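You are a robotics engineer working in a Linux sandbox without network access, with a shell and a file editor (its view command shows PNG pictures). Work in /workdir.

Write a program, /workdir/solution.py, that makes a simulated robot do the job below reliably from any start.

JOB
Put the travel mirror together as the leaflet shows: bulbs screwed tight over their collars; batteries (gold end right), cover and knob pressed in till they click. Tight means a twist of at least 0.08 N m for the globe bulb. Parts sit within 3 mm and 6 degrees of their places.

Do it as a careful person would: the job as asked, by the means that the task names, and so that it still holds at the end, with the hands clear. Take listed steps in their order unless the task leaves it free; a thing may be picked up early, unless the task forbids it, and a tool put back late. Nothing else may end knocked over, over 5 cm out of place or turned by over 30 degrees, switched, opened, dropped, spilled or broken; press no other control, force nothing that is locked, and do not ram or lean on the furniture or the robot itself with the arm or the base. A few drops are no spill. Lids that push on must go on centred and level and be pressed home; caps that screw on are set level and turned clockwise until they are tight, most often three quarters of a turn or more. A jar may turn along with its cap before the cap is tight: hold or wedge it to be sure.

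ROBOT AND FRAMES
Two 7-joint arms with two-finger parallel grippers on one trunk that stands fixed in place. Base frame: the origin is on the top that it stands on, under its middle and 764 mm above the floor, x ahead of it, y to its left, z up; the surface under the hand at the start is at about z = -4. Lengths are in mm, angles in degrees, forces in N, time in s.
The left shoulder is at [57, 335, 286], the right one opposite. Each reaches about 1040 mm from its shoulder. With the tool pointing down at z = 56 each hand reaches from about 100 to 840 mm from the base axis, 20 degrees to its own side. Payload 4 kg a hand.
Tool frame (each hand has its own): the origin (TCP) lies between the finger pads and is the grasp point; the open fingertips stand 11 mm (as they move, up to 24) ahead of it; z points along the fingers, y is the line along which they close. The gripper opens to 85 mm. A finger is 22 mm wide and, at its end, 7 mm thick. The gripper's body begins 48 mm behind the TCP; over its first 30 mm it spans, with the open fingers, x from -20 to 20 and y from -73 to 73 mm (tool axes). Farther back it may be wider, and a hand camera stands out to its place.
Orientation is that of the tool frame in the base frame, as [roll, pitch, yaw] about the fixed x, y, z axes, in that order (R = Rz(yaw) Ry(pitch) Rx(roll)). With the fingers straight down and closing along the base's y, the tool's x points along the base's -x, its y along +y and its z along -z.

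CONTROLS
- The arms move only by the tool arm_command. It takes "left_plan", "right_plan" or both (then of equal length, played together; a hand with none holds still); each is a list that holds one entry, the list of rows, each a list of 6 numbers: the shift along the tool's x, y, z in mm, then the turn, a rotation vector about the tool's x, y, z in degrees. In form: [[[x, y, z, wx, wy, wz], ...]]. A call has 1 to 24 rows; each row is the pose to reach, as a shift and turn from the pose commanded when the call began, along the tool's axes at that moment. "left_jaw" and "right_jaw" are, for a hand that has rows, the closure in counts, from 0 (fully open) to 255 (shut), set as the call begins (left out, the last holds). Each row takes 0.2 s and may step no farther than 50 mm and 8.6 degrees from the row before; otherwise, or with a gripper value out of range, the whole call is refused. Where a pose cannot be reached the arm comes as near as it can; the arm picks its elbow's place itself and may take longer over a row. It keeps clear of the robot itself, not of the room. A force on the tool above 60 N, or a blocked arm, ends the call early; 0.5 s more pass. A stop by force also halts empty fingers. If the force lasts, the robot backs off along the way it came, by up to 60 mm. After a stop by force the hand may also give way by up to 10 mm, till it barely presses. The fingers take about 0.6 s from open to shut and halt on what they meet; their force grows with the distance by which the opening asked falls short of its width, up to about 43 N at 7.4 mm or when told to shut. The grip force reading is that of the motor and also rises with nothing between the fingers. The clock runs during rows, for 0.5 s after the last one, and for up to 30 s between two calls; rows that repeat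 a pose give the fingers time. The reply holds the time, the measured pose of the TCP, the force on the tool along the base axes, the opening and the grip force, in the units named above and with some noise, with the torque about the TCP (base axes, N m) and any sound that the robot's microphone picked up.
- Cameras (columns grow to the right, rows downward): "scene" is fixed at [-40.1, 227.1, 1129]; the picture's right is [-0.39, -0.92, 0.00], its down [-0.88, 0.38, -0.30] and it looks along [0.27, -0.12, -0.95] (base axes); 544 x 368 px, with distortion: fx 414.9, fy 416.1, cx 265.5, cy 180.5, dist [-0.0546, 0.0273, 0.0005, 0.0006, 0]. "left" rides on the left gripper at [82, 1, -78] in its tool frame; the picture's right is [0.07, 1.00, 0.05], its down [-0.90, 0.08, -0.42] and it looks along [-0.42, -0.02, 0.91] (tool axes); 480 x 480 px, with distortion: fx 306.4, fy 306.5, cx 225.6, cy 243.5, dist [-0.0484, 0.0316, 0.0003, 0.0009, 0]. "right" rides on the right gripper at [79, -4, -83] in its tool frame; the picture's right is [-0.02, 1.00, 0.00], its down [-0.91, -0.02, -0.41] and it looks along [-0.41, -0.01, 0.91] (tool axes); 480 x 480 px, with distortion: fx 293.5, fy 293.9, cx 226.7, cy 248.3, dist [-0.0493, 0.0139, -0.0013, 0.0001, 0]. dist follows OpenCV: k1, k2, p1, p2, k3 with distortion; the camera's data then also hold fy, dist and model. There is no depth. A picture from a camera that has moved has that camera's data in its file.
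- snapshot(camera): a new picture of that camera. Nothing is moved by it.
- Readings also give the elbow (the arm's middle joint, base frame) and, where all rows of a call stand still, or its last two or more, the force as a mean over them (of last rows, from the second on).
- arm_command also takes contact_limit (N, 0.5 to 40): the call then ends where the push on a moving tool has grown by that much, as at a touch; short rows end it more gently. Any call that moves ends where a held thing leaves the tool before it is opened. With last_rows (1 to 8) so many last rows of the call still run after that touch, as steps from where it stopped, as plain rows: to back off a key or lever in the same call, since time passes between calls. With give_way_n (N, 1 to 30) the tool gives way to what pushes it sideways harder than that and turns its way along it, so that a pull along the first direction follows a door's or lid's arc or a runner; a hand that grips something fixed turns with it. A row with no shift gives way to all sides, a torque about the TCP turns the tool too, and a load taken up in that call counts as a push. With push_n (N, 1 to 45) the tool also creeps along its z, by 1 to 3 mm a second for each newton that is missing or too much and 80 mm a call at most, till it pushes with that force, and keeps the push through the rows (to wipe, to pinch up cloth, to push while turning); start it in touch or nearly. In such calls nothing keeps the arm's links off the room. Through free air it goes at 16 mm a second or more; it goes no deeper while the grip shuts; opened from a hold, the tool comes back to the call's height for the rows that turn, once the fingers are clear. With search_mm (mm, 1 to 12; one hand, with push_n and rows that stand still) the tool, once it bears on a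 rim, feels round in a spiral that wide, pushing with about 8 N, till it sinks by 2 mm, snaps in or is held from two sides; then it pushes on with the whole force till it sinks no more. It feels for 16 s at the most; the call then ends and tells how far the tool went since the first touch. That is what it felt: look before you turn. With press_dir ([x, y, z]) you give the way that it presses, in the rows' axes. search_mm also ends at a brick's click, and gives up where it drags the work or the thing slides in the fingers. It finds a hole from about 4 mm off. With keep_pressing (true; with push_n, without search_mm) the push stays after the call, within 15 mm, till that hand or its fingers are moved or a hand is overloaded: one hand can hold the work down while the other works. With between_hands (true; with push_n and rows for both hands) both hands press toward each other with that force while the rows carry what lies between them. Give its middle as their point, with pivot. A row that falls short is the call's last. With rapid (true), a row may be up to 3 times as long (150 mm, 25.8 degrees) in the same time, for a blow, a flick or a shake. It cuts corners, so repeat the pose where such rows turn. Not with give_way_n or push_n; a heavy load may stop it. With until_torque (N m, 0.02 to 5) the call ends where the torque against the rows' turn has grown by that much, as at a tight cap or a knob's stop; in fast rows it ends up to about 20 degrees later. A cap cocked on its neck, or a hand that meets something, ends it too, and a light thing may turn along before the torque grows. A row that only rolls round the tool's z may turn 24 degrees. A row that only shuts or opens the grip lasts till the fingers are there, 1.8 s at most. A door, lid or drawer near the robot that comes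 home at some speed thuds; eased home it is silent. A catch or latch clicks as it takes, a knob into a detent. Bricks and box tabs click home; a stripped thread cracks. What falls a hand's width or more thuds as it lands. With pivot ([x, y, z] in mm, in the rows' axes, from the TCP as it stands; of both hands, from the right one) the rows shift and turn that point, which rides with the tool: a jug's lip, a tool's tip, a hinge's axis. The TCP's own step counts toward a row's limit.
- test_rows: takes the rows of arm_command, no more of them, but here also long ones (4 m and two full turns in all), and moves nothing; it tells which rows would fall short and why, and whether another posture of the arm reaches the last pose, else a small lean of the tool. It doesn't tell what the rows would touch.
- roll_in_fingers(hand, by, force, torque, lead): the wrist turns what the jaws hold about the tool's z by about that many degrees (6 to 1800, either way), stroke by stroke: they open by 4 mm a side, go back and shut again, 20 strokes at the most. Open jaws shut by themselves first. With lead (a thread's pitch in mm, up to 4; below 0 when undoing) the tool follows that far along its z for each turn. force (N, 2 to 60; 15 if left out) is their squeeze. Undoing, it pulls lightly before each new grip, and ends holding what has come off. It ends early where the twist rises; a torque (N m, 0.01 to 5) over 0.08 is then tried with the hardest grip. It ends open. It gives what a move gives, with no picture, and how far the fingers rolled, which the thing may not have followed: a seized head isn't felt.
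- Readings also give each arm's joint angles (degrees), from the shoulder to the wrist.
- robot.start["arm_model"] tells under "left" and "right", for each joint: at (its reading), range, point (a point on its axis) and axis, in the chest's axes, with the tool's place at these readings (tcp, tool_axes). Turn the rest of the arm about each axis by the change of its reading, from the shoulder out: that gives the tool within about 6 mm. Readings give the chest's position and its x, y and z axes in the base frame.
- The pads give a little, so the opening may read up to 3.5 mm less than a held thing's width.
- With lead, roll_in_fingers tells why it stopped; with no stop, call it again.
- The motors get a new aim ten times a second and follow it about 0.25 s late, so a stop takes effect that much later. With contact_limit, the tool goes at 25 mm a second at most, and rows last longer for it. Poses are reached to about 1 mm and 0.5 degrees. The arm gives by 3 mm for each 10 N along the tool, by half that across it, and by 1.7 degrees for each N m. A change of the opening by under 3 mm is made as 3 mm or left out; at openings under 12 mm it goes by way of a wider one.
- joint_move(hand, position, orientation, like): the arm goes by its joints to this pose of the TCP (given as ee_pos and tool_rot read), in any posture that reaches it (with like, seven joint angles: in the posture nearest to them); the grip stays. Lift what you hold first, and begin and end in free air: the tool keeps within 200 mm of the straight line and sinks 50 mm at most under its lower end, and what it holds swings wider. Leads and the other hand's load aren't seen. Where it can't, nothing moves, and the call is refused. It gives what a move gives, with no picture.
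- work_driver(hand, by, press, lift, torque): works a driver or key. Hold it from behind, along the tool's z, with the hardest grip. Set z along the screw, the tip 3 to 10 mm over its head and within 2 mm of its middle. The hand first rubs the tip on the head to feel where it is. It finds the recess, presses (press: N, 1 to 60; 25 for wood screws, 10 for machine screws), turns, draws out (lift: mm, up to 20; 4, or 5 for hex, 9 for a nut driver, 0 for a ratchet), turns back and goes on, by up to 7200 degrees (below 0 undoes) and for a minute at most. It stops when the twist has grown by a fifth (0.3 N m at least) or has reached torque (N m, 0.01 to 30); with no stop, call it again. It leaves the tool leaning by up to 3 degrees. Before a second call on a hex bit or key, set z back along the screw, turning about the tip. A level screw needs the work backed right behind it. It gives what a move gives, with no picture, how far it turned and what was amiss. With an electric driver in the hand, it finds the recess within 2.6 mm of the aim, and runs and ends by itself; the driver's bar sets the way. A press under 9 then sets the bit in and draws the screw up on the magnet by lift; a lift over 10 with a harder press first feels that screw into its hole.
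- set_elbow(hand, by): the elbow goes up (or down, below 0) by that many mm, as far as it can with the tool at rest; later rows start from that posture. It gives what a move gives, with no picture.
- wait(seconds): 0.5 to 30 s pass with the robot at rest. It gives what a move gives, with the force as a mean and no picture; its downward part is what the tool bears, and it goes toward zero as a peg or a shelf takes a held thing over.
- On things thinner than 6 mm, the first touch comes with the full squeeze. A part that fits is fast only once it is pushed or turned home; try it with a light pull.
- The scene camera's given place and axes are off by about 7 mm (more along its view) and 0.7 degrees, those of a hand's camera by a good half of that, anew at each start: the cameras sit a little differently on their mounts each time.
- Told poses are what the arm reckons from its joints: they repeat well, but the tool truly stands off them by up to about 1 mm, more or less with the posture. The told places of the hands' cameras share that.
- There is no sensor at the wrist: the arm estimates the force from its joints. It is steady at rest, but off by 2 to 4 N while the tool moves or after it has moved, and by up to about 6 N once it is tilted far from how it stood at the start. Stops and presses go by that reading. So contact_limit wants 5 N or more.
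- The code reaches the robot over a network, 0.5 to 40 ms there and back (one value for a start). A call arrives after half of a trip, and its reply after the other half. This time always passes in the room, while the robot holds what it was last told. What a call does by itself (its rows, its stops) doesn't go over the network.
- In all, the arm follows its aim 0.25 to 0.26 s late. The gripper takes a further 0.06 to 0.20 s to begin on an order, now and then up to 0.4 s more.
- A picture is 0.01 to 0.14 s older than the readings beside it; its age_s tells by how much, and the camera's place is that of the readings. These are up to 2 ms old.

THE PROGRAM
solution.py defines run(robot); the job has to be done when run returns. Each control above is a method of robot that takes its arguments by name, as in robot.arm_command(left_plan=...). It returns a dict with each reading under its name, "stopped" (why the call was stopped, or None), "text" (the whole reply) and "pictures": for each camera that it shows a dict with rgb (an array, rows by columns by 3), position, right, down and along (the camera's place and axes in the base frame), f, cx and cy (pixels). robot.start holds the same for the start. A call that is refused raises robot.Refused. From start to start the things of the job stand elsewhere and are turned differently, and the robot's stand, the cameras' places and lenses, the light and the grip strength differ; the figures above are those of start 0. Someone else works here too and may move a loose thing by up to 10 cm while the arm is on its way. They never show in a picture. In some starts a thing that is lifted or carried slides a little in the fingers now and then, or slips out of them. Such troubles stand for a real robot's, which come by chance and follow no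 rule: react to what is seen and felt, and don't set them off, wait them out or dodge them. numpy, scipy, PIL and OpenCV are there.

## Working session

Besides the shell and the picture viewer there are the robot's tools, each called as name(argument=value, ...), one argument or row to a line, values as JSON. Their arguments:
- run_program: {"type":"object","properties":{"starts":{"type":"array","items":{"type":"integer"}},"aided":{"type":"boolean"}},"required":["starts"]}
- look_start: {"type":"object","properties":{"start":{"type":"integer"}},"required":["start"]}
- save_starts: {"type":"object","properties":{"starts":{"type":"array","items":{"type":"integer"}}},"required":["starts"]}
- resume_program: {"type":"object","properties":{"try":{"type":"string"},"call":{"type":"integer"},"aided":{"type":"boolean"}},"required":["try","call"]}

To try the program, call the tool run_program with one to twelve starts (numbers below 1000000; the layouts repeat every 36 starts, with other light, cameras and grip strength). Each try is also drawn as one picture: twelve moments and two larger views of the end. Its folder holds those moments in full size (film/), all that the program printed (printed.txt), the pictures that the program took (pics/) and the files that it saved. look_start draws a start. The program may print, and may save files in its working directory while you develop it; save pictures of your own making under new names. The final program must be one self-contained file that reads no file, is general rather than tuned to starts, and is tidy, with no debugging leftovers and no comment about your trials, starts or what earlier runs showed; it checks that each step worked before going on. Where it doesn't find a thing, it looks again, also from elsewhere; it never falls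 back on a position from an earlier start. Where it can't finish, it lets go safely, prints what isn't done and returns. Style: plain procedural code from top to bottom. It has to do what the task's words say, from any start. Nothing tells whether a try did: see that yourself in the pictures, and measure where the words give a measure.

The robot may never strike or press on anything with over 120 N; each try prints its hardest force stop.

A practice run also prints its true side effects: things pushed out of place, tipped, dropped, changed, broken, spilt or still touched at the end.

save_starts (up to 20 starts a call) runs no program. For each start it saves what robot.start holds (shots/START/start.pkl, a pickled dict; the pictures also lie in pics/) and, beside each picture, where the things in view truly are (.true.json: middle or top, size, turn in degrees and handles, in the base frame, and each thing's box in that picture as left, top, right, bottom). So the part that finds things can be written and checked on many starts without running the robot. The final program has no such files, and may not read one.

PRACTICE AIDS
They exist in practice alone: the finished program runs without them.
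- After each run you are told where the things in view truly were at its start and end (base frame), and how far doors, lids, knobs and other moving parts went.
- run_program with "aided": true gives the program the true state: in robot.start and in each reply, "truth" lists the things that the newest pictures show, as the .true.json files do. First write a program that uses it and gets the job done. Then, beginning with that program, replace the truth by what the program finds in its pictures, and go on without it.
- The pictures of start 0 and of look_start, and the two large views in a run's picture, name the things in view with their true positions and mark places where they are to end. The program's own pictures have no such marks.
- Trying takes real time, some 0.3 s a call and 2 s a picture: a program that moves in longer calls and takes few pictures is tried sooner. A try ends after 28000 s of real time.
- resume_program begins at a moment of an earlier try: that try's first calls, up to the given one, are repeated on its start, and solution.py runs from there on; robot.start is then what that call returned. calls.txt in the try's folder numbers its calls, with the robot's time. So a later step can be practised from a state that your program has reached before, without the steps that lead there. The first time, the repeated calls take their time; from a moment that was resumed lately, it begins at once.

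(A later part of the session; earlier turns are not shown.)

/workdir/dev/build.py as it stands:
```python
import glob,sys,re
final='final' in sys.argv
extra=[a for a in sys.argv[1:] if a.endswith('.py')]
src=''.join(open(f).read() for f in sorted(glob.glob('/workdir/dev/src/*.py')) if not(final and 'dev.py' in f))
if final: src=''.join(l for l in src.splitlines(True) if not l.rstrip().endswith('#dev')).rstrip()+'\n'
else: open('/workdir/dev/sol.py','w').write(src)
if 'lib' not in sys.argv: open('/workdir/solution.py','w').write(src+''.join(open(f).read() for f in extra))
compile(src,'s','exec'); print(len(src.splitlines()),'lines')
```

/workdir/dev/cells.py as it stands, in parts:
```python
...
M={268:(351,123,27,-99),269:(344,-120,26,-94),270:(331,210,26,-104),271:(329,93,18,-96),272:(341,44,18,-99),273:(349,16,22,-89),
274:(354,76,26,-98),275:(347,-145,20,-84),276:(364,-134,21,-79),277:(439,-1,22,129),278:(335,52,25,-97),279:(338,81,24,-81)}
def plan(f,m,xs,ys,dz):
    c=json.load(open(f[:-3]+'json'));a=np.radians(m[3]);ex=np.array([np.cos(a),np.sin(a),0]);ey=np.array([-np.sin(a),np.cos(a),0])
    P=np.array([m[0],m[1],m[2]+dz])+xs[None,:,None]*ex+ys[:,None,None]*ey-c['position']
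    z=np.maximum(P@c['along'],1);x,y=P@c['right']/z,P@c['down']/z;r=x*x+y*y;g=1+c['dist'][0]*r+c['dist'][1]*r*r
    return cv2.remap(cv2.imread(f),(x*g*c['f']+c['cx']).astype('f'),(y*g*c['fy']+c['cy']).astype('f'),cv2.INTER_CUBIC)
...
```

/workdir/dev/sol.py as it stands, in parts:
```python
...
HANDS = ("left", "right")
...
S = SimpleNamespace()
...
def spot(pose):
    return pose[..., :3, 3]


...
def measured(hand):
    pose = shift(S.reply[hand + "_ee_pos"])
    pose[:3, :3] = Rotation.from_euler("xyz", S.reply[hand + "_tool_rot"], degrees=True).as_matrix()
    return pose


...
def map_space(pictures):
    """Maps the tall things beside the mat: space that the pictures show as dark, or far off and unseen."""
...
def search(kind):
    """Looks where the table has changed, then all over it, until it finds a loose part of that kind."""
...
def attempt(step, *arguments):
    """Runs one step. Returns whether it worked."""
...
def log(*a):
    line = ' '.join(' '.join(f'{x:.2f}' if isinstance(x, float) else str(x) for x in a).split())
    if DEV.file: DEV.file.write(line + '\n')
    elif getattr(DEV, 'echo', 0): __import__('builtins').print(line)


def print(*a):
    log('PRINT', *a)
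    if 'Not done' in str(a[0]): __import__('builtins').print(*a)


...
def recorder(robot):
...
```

View /workdir/v/a.png

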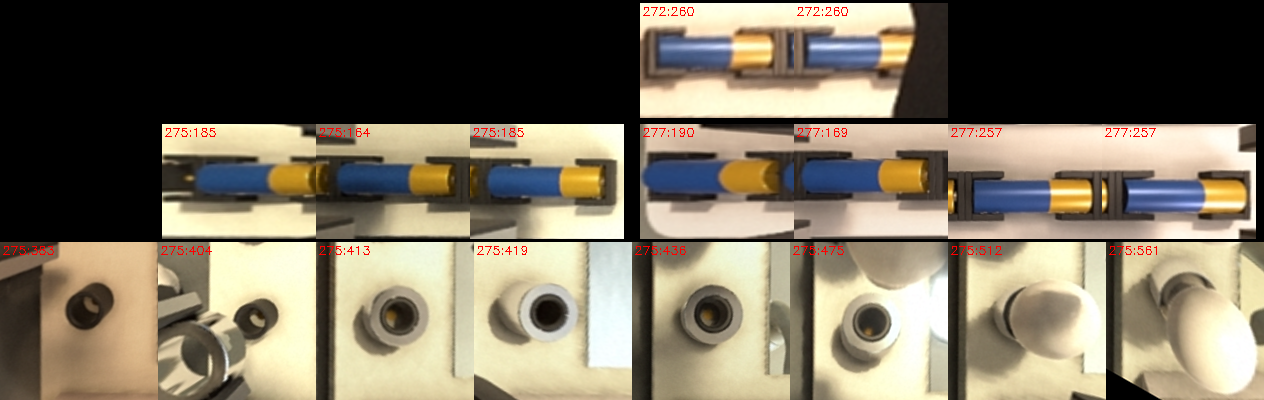

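```bash
cd /workdir; python3 - <<'EOF'
s=open('dev/cells.py').read().split('out=[]')[0]
exec(s)
cols=[]
for st,(a,b) in {271:(165,280),272:(150,265),275:(180,235)}.items():
    fs=sorted((f for f in glob.glob(f'runs/031_start{st}/pics/*.png') if 'scene' not in f),key=lambda f:int(os.path.basename(f).split('_')[0]))
    t=[]
    for f in fs:
        n=int(os.path.basename(f).split('_')[0])
        if a<=n<=b:
            im=plan(f,M[st],np.arange(-160,110,.6),np.arange(-84,-122,-.6),12)
            sc=(np.log((im[...,0]+15.)/(im[...,2]+15.))>.1).mean();cv2.putText(im,f'{st}:{n}',(2,12),0,.4,(0,0,255))
            if .02<sc<.3:t.append(im)
    t=t[-9:];t+=[0*t[0]]*(9-len(t));cols.append(np.pad(np.vstack(t),((0,0),(4,4),(0,0))))
cv2.imwrite('v/a.png',np.hstack(cols))
EOF
grep -h "unti=0.25" runs/030_start26[0-7]/log.txt | grep -i "torque" | sed -E 's/.*Tz (-?[0-9.]+).*/\1/' | python3 -c "
import sys,numpy as np;v=np.abs(np.loadtxt(sys.stdin));print('twist stops',len(v),np.percentile(v,[0,5,50,100]))"
```

```text
<string>:2: UserWarning: loadtxt: input contained no data: "<_io.TextIOWrapper name='<stdin>' mode='r' encoding='utf-8'>"
Traceback (most recent call last):
  File "<string>", line 2, in <module>
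    import sys,numpy as np;v=np.abs(np.loadtxt(sys.stdin));print('twist stops',len(v),np.percentile(v,[0,5,50,100]))
                                                                                      ~~~~~~~~~~~~~^^^^^^^^^^^^^^^^
IndexError: index -1 is out of bounds for axis 0 with size 0
```

View /workdir/v/a.png

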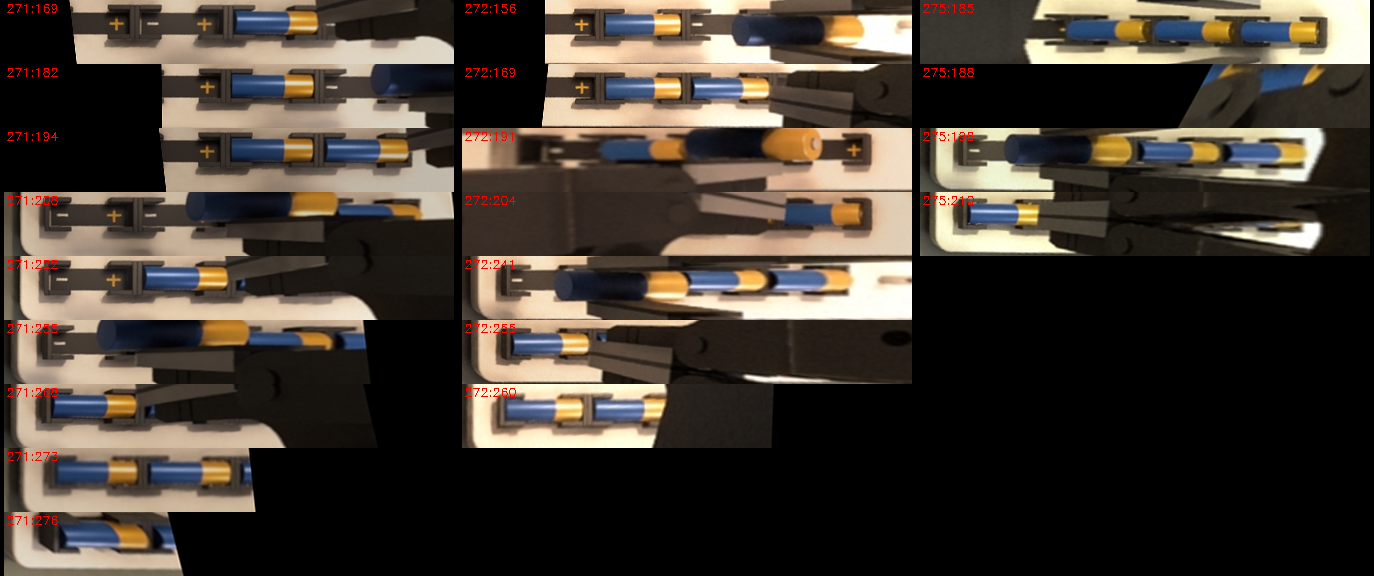

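```bash
cd /workdir; grep -h "torque" runs/030_start260/log.txt | head -5 | cut -c1-230; grep -h "unti=0.2" runs/030_start*/log.txt | grep -i "torque" | sed -E 's/.*Tz (-?[0-9.]+).*/\1/' | python3 -c "
import sys,numpy as np;v=np.abs(np.loadtxt(sys.stdin));print('twist stops',len(v),np.percentile(v,[0,5,50,100]))"
python3 - <<'EOF'
import glob,os,cv2,numpy as np
fs=sorted(glob.glob('runs/031_start270/pics/*.png'),key=lambda f:int(os.path.basename(f).split('_')[0]))
t=[]
for f in fs:
    n=int(os.path.basename(f).split('_')[0])
    if 200<=n<=330:
        im=cv2.resize(cv2.imread(f),(220,220),interpolation=cv2.INTER_AREA);cv2.putText(im,os.path.basename(f)[:-4],(2,12),0,.45,(0,0,255));t.append(im)
print(len(t));t=t[:35];t+=[0*t[0]]*(-len(t)%7)
cv2.imwrite('v/a.png',np.vstack([np.hstack(t[i:i+7]) for i in range(0,len(t),7)]))
EOF
```

```text
#383 t616 arm r plan=12,unti=0.2 p [370.1, 7.4, 77.8] F [0 0 0] Tz 0.17 op 36.3/20 j [ 45 37 -3 102 3 41 12] stopped in row 6 (right hand): the torque grew by the amount asked; the commanded pose is now the measured one
#388 t627 arm r plan=12,unti=0.2 p [370.5, 8.0, 77.5] F [0 1 2] Tz 0.14 op 36.3/20 j [ 56 37 14 102 -13 42 -36] stopped in row 10 (right hand): the torque grew by the amount asked; the commanded pose is now the measured one
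#393 t636 arm r plan=12,unti=0.2 p [370.3, 8.2, 75.4] F [0 0 2] Tz -0.09 op 36.8/20 j [ 67 39 29 103 -26 45 -44] stopped in row 11 (right hand): the torque grew by the amount asked; the commanded pose is now the measured one
#394 t638 arm r plan=6,unti=0.2 p [370.3, 8.2, 75.3] F [0 1 0] Tz 0.04 op 36.8/20 j [ 68 40 31 103 -28 45 -49] stopped in row 3 (right hand): the torque grew by the amount asked; the commanded pose is now the measured one
#395 t639 arm r plan=6,unti=0.2 p [370.1, 8.4, 75.3] F [0 0 0] Tz -0.04 op 36.8/20 j [ 68 40 32 103 -29 46 -54] stopped in row 3 (right hand): the torque grew by the amount asked; the commanded pose is now the measured one
twist stops 325 [0.   0.01 0.08 0.41]
19
```

View /workdir/v/a.png

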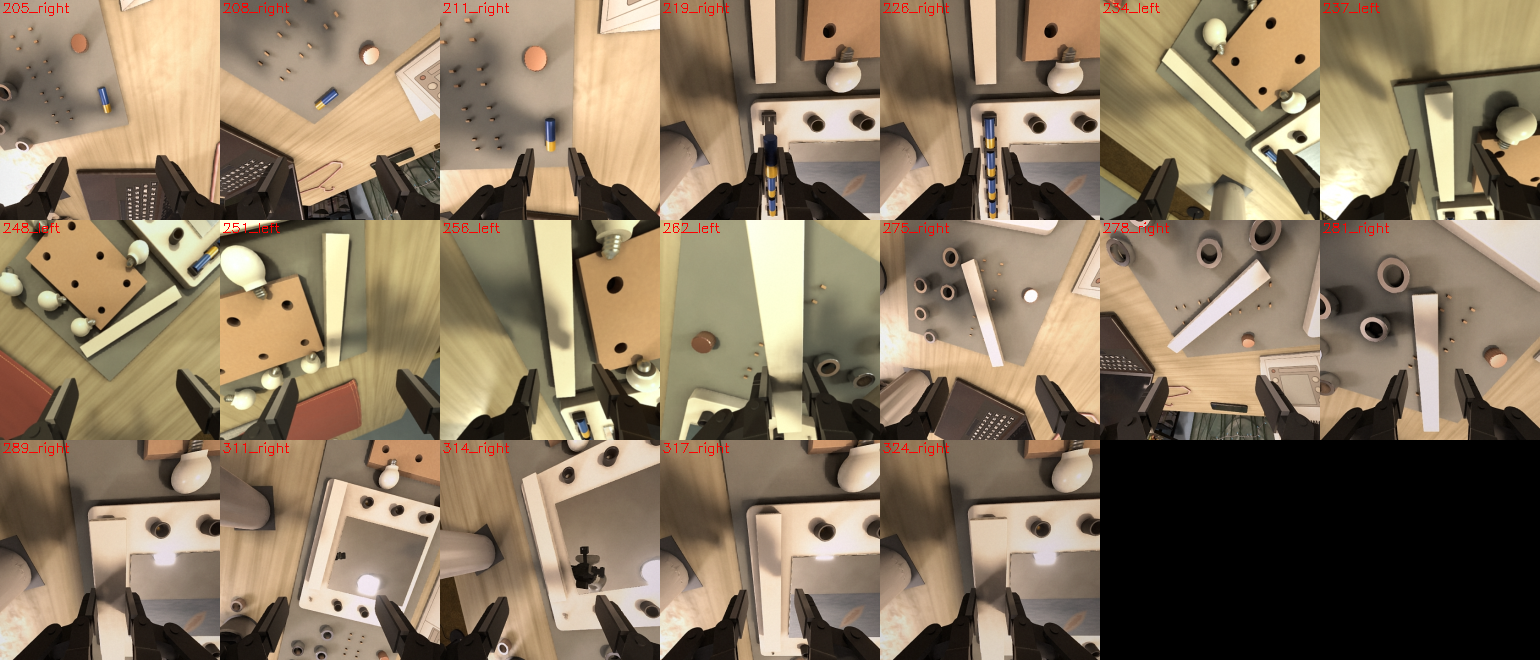

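```bash
cd /workdir; grep -E "^#(38[0-9]|39[0-8]) " runs/030_start260/log.txt | cut -c1-165; python3 - <<'EOF'
import re,glob,numpy as np
rows=[]
for f in sorted(glob.glob('/workdir/runs/030*/log.txt')):
    seq=[]
    for l in open(f):
        if not l.startswith('#'): continue
        if 'unti=0.2' in l and 'torque grew' in l:
            z=float(re.search(r'p \[[^,]+, [^,]+, ([^\]]+)\]',l)[1]);seq.append((z,int(re.search(r'in row (\d+)',l)[1])))
        else:
            if len(seq)>=2: rows.append((f[-11:-8],len(seq),round(seq[-1][0]-seq[0][0],1),[r for _,r in seq[1:]]))
            seq=[]
full=[r for r in rows if r[1]==4];print(len(full),'bulbs with four stops in a row; sink over them',np.percentile([r[2] for r in full],[0,50,100]),'stop rows',np.bincount(sum((r[3] for r in full),[])));print([r for r in rows if r[1]!=4])
EOF
ls -d runs/0{15,16,17,18,19,20,21,22,23,24,25}_* | tr '\n' ' ' | cut -c1-900; sed -n 1,60p dev/src/95_dev.py | cut -c1-170
```

```text
#380 t610 arm r plan=1,jaw=123 p [371.7, 7.8, 78.6] F [-1 1 0] Tz -0.06 op 44.7/0 j [ 84 50 61 104 -52 59 -73]
#381 t613 arm r plan=13 p [372.0, 7.5, 78.9] F [-1 -1 0] Tz 0.08 op 44.7/0 j [ 12 54 -60 100 54 60 57]
#382 t614 arm r plan=2,jaw=156 p [370.8, 7.7, 78.8] F [ 0 -1 0] Tz 0.06 op 36.8/21 j [ 12 53 -60 101 54 60 57]
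#383 t616 arm r plan=12,unti=0.2 p [370.1, 7.4, 77.8] F [0 0 0] Tz 0.17 op 36.3/20 j [ 45 37 -3 102 3 41 12] stopped in row 6 (right hand): the torque grew by the am
#384 t618 arm r plan=6,unti=0.2 p [370.0, 7.5, 77.7] F [0 1 1] Tz 0.05 op 36.3/20 j [ 48 36 2 102 -2 41 -2]
#385 t619 arm r plan=2,jaw=123 p [370.9, 8.2, 78.0] F [-1 1 0] Tz 0.12 op 44.3/0 j [ 46 37 -2 102 2 41 8]
#386 t621 arm r plan=6 p [371.5, 8.4, 77.4] F [1 0 0] Tz -0.01 op 44.3/0 j [ 10 57 -66 101 59 64 53]
#387 t622 arm r plan=2,jaw=156 p [370.6, 8.2, 78.5] F [ 0 -1 2] Tz -0.03 op 36.3/21 j [ 10 57 -66 101 59 64 53]
#388 t627 arm r plan=12,unti=0.2 p [370.5, 8.0, 77.5] F [0 1 2] Tz 0.14 op 36.3/20 j [ 56 37 14 102 -13 42 -36] stopped in row 10 (right hand): the torque grew by th
#389 t629 arm r plan=6,unti=0.2 p [370.5, 8.1, 77.3] F [0 0 2] Tz 0.06 op 36.3/20 j [ 60 37 19 103 -17 43 -51]
#390 t630 arm r plan=3,jaw=123 p [370.6, 8.3, 76.5] F [-1 0 0] Tz -0.01 op 44.1/0 j [ 55 37 12 102 -11 42 -33]
#391 t632 arm r plan=9 p [371.1, 7.9, 76.5] F [0 0 1] Tz 0.16 op 44.1/0 j [ 13 53 -59 101 53 59 57]
#392 t634 arm r plan=2,jaw=156 p [370.9, 7.8, 76.6] F [0 0 1] Tz 0.13 op 36.8/20 j [ 13 53 -59 101 53 59 57]
#393 t636 arm r plan=12,unti=0.2 p [370.3, 8.2, 75.4] F [0 0 2] Tz -0.09 op 36.8/20 j [ 67 39 29 103 -26 45 -44] stopped in row 11 (right hand): the torque grew by t
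#394 t638 arm r plan=6,unti=0.2 p [370.3, 8.2, 75.3] F [0 1 0] Tz 0.04 op 36.8/20 j [ 68 40 31 103 -28 45 -49] stopped in row 3 (right hand): the torque grew by the 
#395 t639 arm r plan=6,unti=0.2 p [370.1, 8.4, 75.3] F [0 0 0] Tz -0.04 op 36.8/20 j [ 68 40 32 103 -29 46 -54] stopped in row 3 (right hand): the torque grew by the
#396 t640 arm r plan=6,unti=0.2 p [370.0, 8.5, 75.3] F [0 1 1] Tz 0.08 op 36.8/19 j [ 69 40 33 103 -29 46 -55] stopped in row 2 (right hand): the torque grew by the 
#397 t641 arm r plan=2,jaw=118 p [369.9, 8.5, 75.3] F [0 1 1] Tz 0.17 op 45.1/0 j [ 69 40 33 103 -29 46 -55]
#398 t642 arm r plan=3 p [370.1, 8.8, 125.5] F [ 0 2 -1] Tz 0.14 op 45.1/0 j [ 71 35 35 100 -25 52 -59]
65 bulbs with four stops in a row; sink over them [-0.4 -0.1  0.3] stop rows [  0   0  26 103  22  13  31]
[('258', 2, -0.1, [4]), ('259', 3, 0.0, [6, 3]), ('259', 2, -0.1, [4]), ('259', 2, 0.2, [6]), ('262', 3, -0.1, [5, 3]), ('264', 3, -0.3, [6, 6]), ('264', 2, -0.1, [4]), ('266', 3, 0.0, [6, 3]), ('266', 3, 0.0, [3, 2]), ('266', 3, -0.1, [5, 2])]
runs/015_start0 runs/016_start0 runs/017_start36 runs/017_start37 runs/017_start41 runs/017_start42 runs/017_start45 runs/017_start46 runs/017_start54 runs/017_start59 runs/017_start61 runs/017_start64 runs/017_start67 runs/017_start69 runs/018_start42 runs/018_start7 runs/018_start8 runs/019_start42 runs/019_start61 runs/019_start7 runs/019_start8 runs/020_start7 runs/021_start11 runs/021_start12 runs/021_start13 runs/021_start14 runs/021_start15 runs/021_start16 runs/021_start17 runs/021_start19 runs/021_start20 runs/021_start42 runs/021_start61 runs/021_start8 runs/025_start21 runs/025_start22 runs/025_start24 runs/025_start26 runs/025_start27 runs/025_start29 runs/025_start30 runs/025_start32 runs/025_start34 runs/025_start35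 runs/025_start38 runs/025_start51 


import pickle, time, copy
np.set_printoptions(precision=2, suppress=True, linewidth=250)
DEV = SimpleNamespace(file=None, calls=0, pics=[], t0=time.time())


def log(*a):
    line = ' '.join(' '.join(f'{x:.2f}' if isinstance(x, float) else str(x) for x in a).split())
    if DEV.file: DEV.file.write(line + '\n')
    elif getattr(DEV, 'echo', 0): __import__('builtins').print(line)


def print(*a):
    log('PRINT', *a)
    if 'Not done' in str(a[0]): __import__('builtins').print(*a)


def off_truth(kind, pose):
    name = {'battery': 'battery', 'cover': 'battery cover', 'knob': 'dimmer knob', 'collar': 'chrome collar', 'bulb': 'globe bulb'}[kind]
    c = spot(pose) - (8 * S.scale * pose[:3, 2] if kind == 'bulb' else 0)
    T = [t for t in getattr(DEV, 'truth', None) or [] if t['name'] == name]
    if not T: return ''
    t = min(T, key=lambda t: norm(c - t['centre']))
    return f"TRUE err {(c - t['centre']).round(1)} tilt {t['tilt']}"


def dump(name, **extra):
    def light(v):
        if isinstance(v, SimpleNamespace) and hasattr(v, 'rgb'): return ('pic', v.number)
        if isinstance(v, list) and v and isinstance(v[0], SimpleNamespace) and hasattr(v[0], 'rgb'): return [light(x) for x in v]
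        return v
    if DEV.file:
        pickle.dump({k: light(v) for k, v in {**vars(S), **extra}.items() if k not in ('robot', 'unknown')}, open(f'st_{name}.pkl', 'wb'))


_photograph = photograph


def photograph(camera):
    p = _photograph(camera)
    p.number = DEV.calls
    if DEV.file:
        state = {k: v for k, v in vars(S).items() if k not in ('robot', 'unknown', 'dark', 'pictures', 'overview')}
        state['reply'] = {k: v for k, v in S.reply.items() if k not in ('pictures', 'text')}
        pickle.dump((p.number, camera, state, DEV.truth), DEV.rec); DEV.rec.flush()
    return p


def recorder(robot):
    DEV.file = open('log.txt', 'w', buffering=1)
    DEV.rec = open('rec.pkl', 'wb')

    def wrap(name):
        def call(**kw):
            try:
                r = getattr(robot, name)(**kw)
            except robot.Refused as e:
                DEV.calls += 1
                log(f'#{DEV.calls}', name, 'REFUSED', e)ls: cannot access 'runs/022_*': No such file or directory
ls: cannot access 'runs/023_*': No such file or directory
ls: cannot access 'runs/024_*': No such file or directory
```

```bash
cd /workdir; grep -l "def run(robot" dev/*.py | grep -v "sol.py\|final_"; f=$(ls -t $(grep -l "def run(robot" dev/*.py | grep -v "sol.py\|final_") | head -1); echo $f; cat $f | cut -c1-200 | head -40; ls runs/030_start266 | grep st_ | sort -t_ -k2 -n | tail -2; tail -1 runs/030_start266/calls.txt; tail -1 runs/030_start259/calls.txt; sed -n 60,86p dev/src/95_dev.py | cut -c1-140
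```

```text
dev/x1.py
dev/x1.py


def run(robot):
    robot = recorder(robot)
    begin(robot)
    h = 'left'
    for name, rows in (('roll+z', [[0, 0, .16 * k, 0, 0, -23 * k] for k in (1, 2, 3)]), ('shift then roll', [[1, 1, 1, .3, .2, 0]] + [list(np.r_[1, 1, 1, turn_vector(turn([.3, .2, 0]) @ turn(Z, -23 * 
                       ('shift then roll2', [[1, 1, 1, 0, 0, -23 * k] for k in (0, 1, 2, 3)])):
        try:
            S.reply = robot.arm_command(left_plan=[[list(map(float, r)) for r in rows]]); print(name, 'ok')
        except robot.Refused as e: print(name, e)
    for by in (-150, 300):
        S.reply = robot.set_elbow(hand=h, by=by); print(by, S.reply['left_elbow'], S.reply['t'], posture(h, measured(h)).elbow)
st_751.pkl
st_762.pkl
766 1221.1 s arm_command
930 1514.4 s arm_command
                log(f'#{DEV.calls}', name, 'REFUSED', e)
                raise
            DEV.calls += 1
            if name == 'snapshot':
                DEV.truth = r.get('truth')
                log(f'#{DEV.calls} snapshot', kw['camera'])
            elif name == 'test_rows':
                if 'fall short' in r['text']: log(f'#{DEV.calls} test', r['text'][:260])
            else:
                h = kw.get('hand') or ('left' if 'left_plan' in kw else 'right' if 'right_plan' in kw else S.working or 'left')
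                extra = [l[:170] for l in r['text'].split('\n') if not l.startswith(('t:', 'left_', 'right_', 'chest', 'stopped', 'truth')) 
                opts = {k.replace(h + '_', ''): (len(v[0]) if k.endswith('plan') else np.round(v, 1).tolist()) for k, v in kw.items() if k n
                log(f'#{DEV.calls} t{r["t"]:.0f}', name[:3], h[0], ','.join(f'{k[:4]}={v}' for k, v in opts.items()), 'p', r[h + '_ee_pos'],
                    'Tz', r[h + '_torque'][2], 'op', f'{r[h + "_opening"]:.1f}/{r[h + "_grip_force"]:.0f}', 'j', np.round(r[h + '_joint angl
            return r
        return call
    names = 'arm_command snapshot test_rows joint_move roll_in_fingers set_elbow wait'.split()
    return SimpleNamespace(start=robot.start, Refused=robot.Refused, **{n: wrap(n) for n in names})


def crashed(e):
    import traceback
    if not isinstance(e, (RuntimeError, S.robot.Refused)):
        log('CRASH', ' | '.join(f'{f.name}:{f.lineno} {f.line}' for f in traceback.extract_tb(e.__traceback__)[1:]), repr(e))
        DEV.crashes = getattr(DEV, 'crashes', 0) + 1
        __import__('builtins').print('CRASH', repr(e)[:100])
        if DEV.crashes > 2: raise SystemExit
```

```bash
cd /workdir; cat > dev/x2.py <<'EOF'


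def run(robot):
    robot = recorder(robot)
    vars(S).update(pickle.loads(bytes.fromhex(STATE)))
    S.robot, S.reply, S.working = robot, robot.start, None
    for hand in HANDS:
        S.aim[hand] = measured(hand)
    map_space([])
    for part in S.parts:
        if part.kind == "bulb":
            log("===== again", spot(part.pose))
            attempt(tighten, part)
    attempt(withdraw)
EOF
python3 -c "
open('dev/x2s.py','w').write('\nSTATE = %r\n' % open('runs/030_start266/st_762.pkl','rb').read().hex())"
python3 dev/build.py dev/x2.py dev/x2s.py
```

```text
2120 lines
```

resume_program(
  try="030_start266",
  call=766,
)

```text
start 266: the program ran to its end; ended at 1320 s after 71 calls; force stops 0; side effects: none; picture: runs/032_start266/film.png
truly, at the start (base frame, mm): travel mirror middle [328.0, 72.0, 19.0], turned -93.0 degrees; chrome collar middle [276.0, -146.0, 8.0], turned -93.0 degrees; chrome collar middle [272.0, -212.0, 8.0], turned -93.0 degrees; chrome collar middle [268.0, -278.0, 8.0], turned -93.0 degrees; chrome collar middle [228.0, -328.0, 8.0], turned -33.0 degrees; chrome collar middle [28.0, -190.0, -1.0], turned -90.0 degrees; globe bulb middle [413.0, 444.0, 17.0], turned 22.0 degrees; globe bulb middle [480.0, 464.0, 20.0], turned 111.0 degrees; globe bulb middle [335.0, 444.0, 19.0], turned -19.0 degrees; globe bulb middle [503.0, 307.0, 21.0], turned 63.0 degrees; globe bulb middle [313.0, 313.0, 31.0], turned -146.0 degrees; globe bulb middle [317.0, 386.0, 31.0], turned 12.0 degrees; battery middle [359.0, -150.0, 7.0], turned -3.0 degrees; battery middle [356.0, -198.0, 7.0], turned 177.0 degrees; battery middle [353.0, -247.0, 7.0], turned 177.0 degrees; battery middle [395.0, -330.0, 7.0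], turned 126.0 degrees
truly, at the end (base frame, mm): travel mirror middle [328.0, 72.0, 19.0], turned -93.0 degrees; chrome collar middle [284.0, -49.0, 30.0], turned 23.0 degrees; chrome collar middle [298.0, 197.0, 30.0], turned -51.0 degrees; chrome collar middle [417.0, -57.0, 30.0], turned 23.0 degrees; chrome collar middle [430.0, 190.0, 30.0], turned -136.0 degrees; chrome collar middle [365.0, 194.0, 30.0], turned 25.0 degrees; chrome collar middle [350.0, -52.0, 30.0], turned -18.0 degrees; globe bulb middle [284.0, -49.0, 51.0], turned -152.0 degrees; globe bulb middle [417.0, -56.0, 51.0], turned 156.0 degrees; globe bulb middle [350.0, -53.0, 51.0], turned 122.0 degrees; globe bulb middle [298.0, 197.0, 51.0], turned -118.0 degrees; globe bulb middle [364.0, 193.0, 51.0], turned 79.0 degrees; globe bulb middle [431.0, 190.0, 51.0], turned -168.0 degrees; battery cover middle [225.0, 105.0, 31.0], turned -93.0 degrees; dimmer knob middle [217.0, -47.0, 30.0], turned -51.0 degrees; dragon t-shirt middle [49.0, -667.0, 33.0], its own corners (two of the hem, then the upper outer ends) [[-84.0, -615.0, -7.0], [50.0, -649.0, -7.0], [-41.0, -738.0, -6.0], [-16.0, -585.0, -8.0]], the middle of its top edge [187.0, -684.0, 0.0], 13% lying open
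```

```bash
cd /workdir; grep -c "torque grew" runs/032_start266/log.txt; grep PRINT runs/032_start266/log.txt; python3 dev/build.py final; cmp solution.py runs/031_start270/solution.py && echo "identical to the build of batch 031"
```

```text
24
2004 lines
identical to the build of batch 031
```

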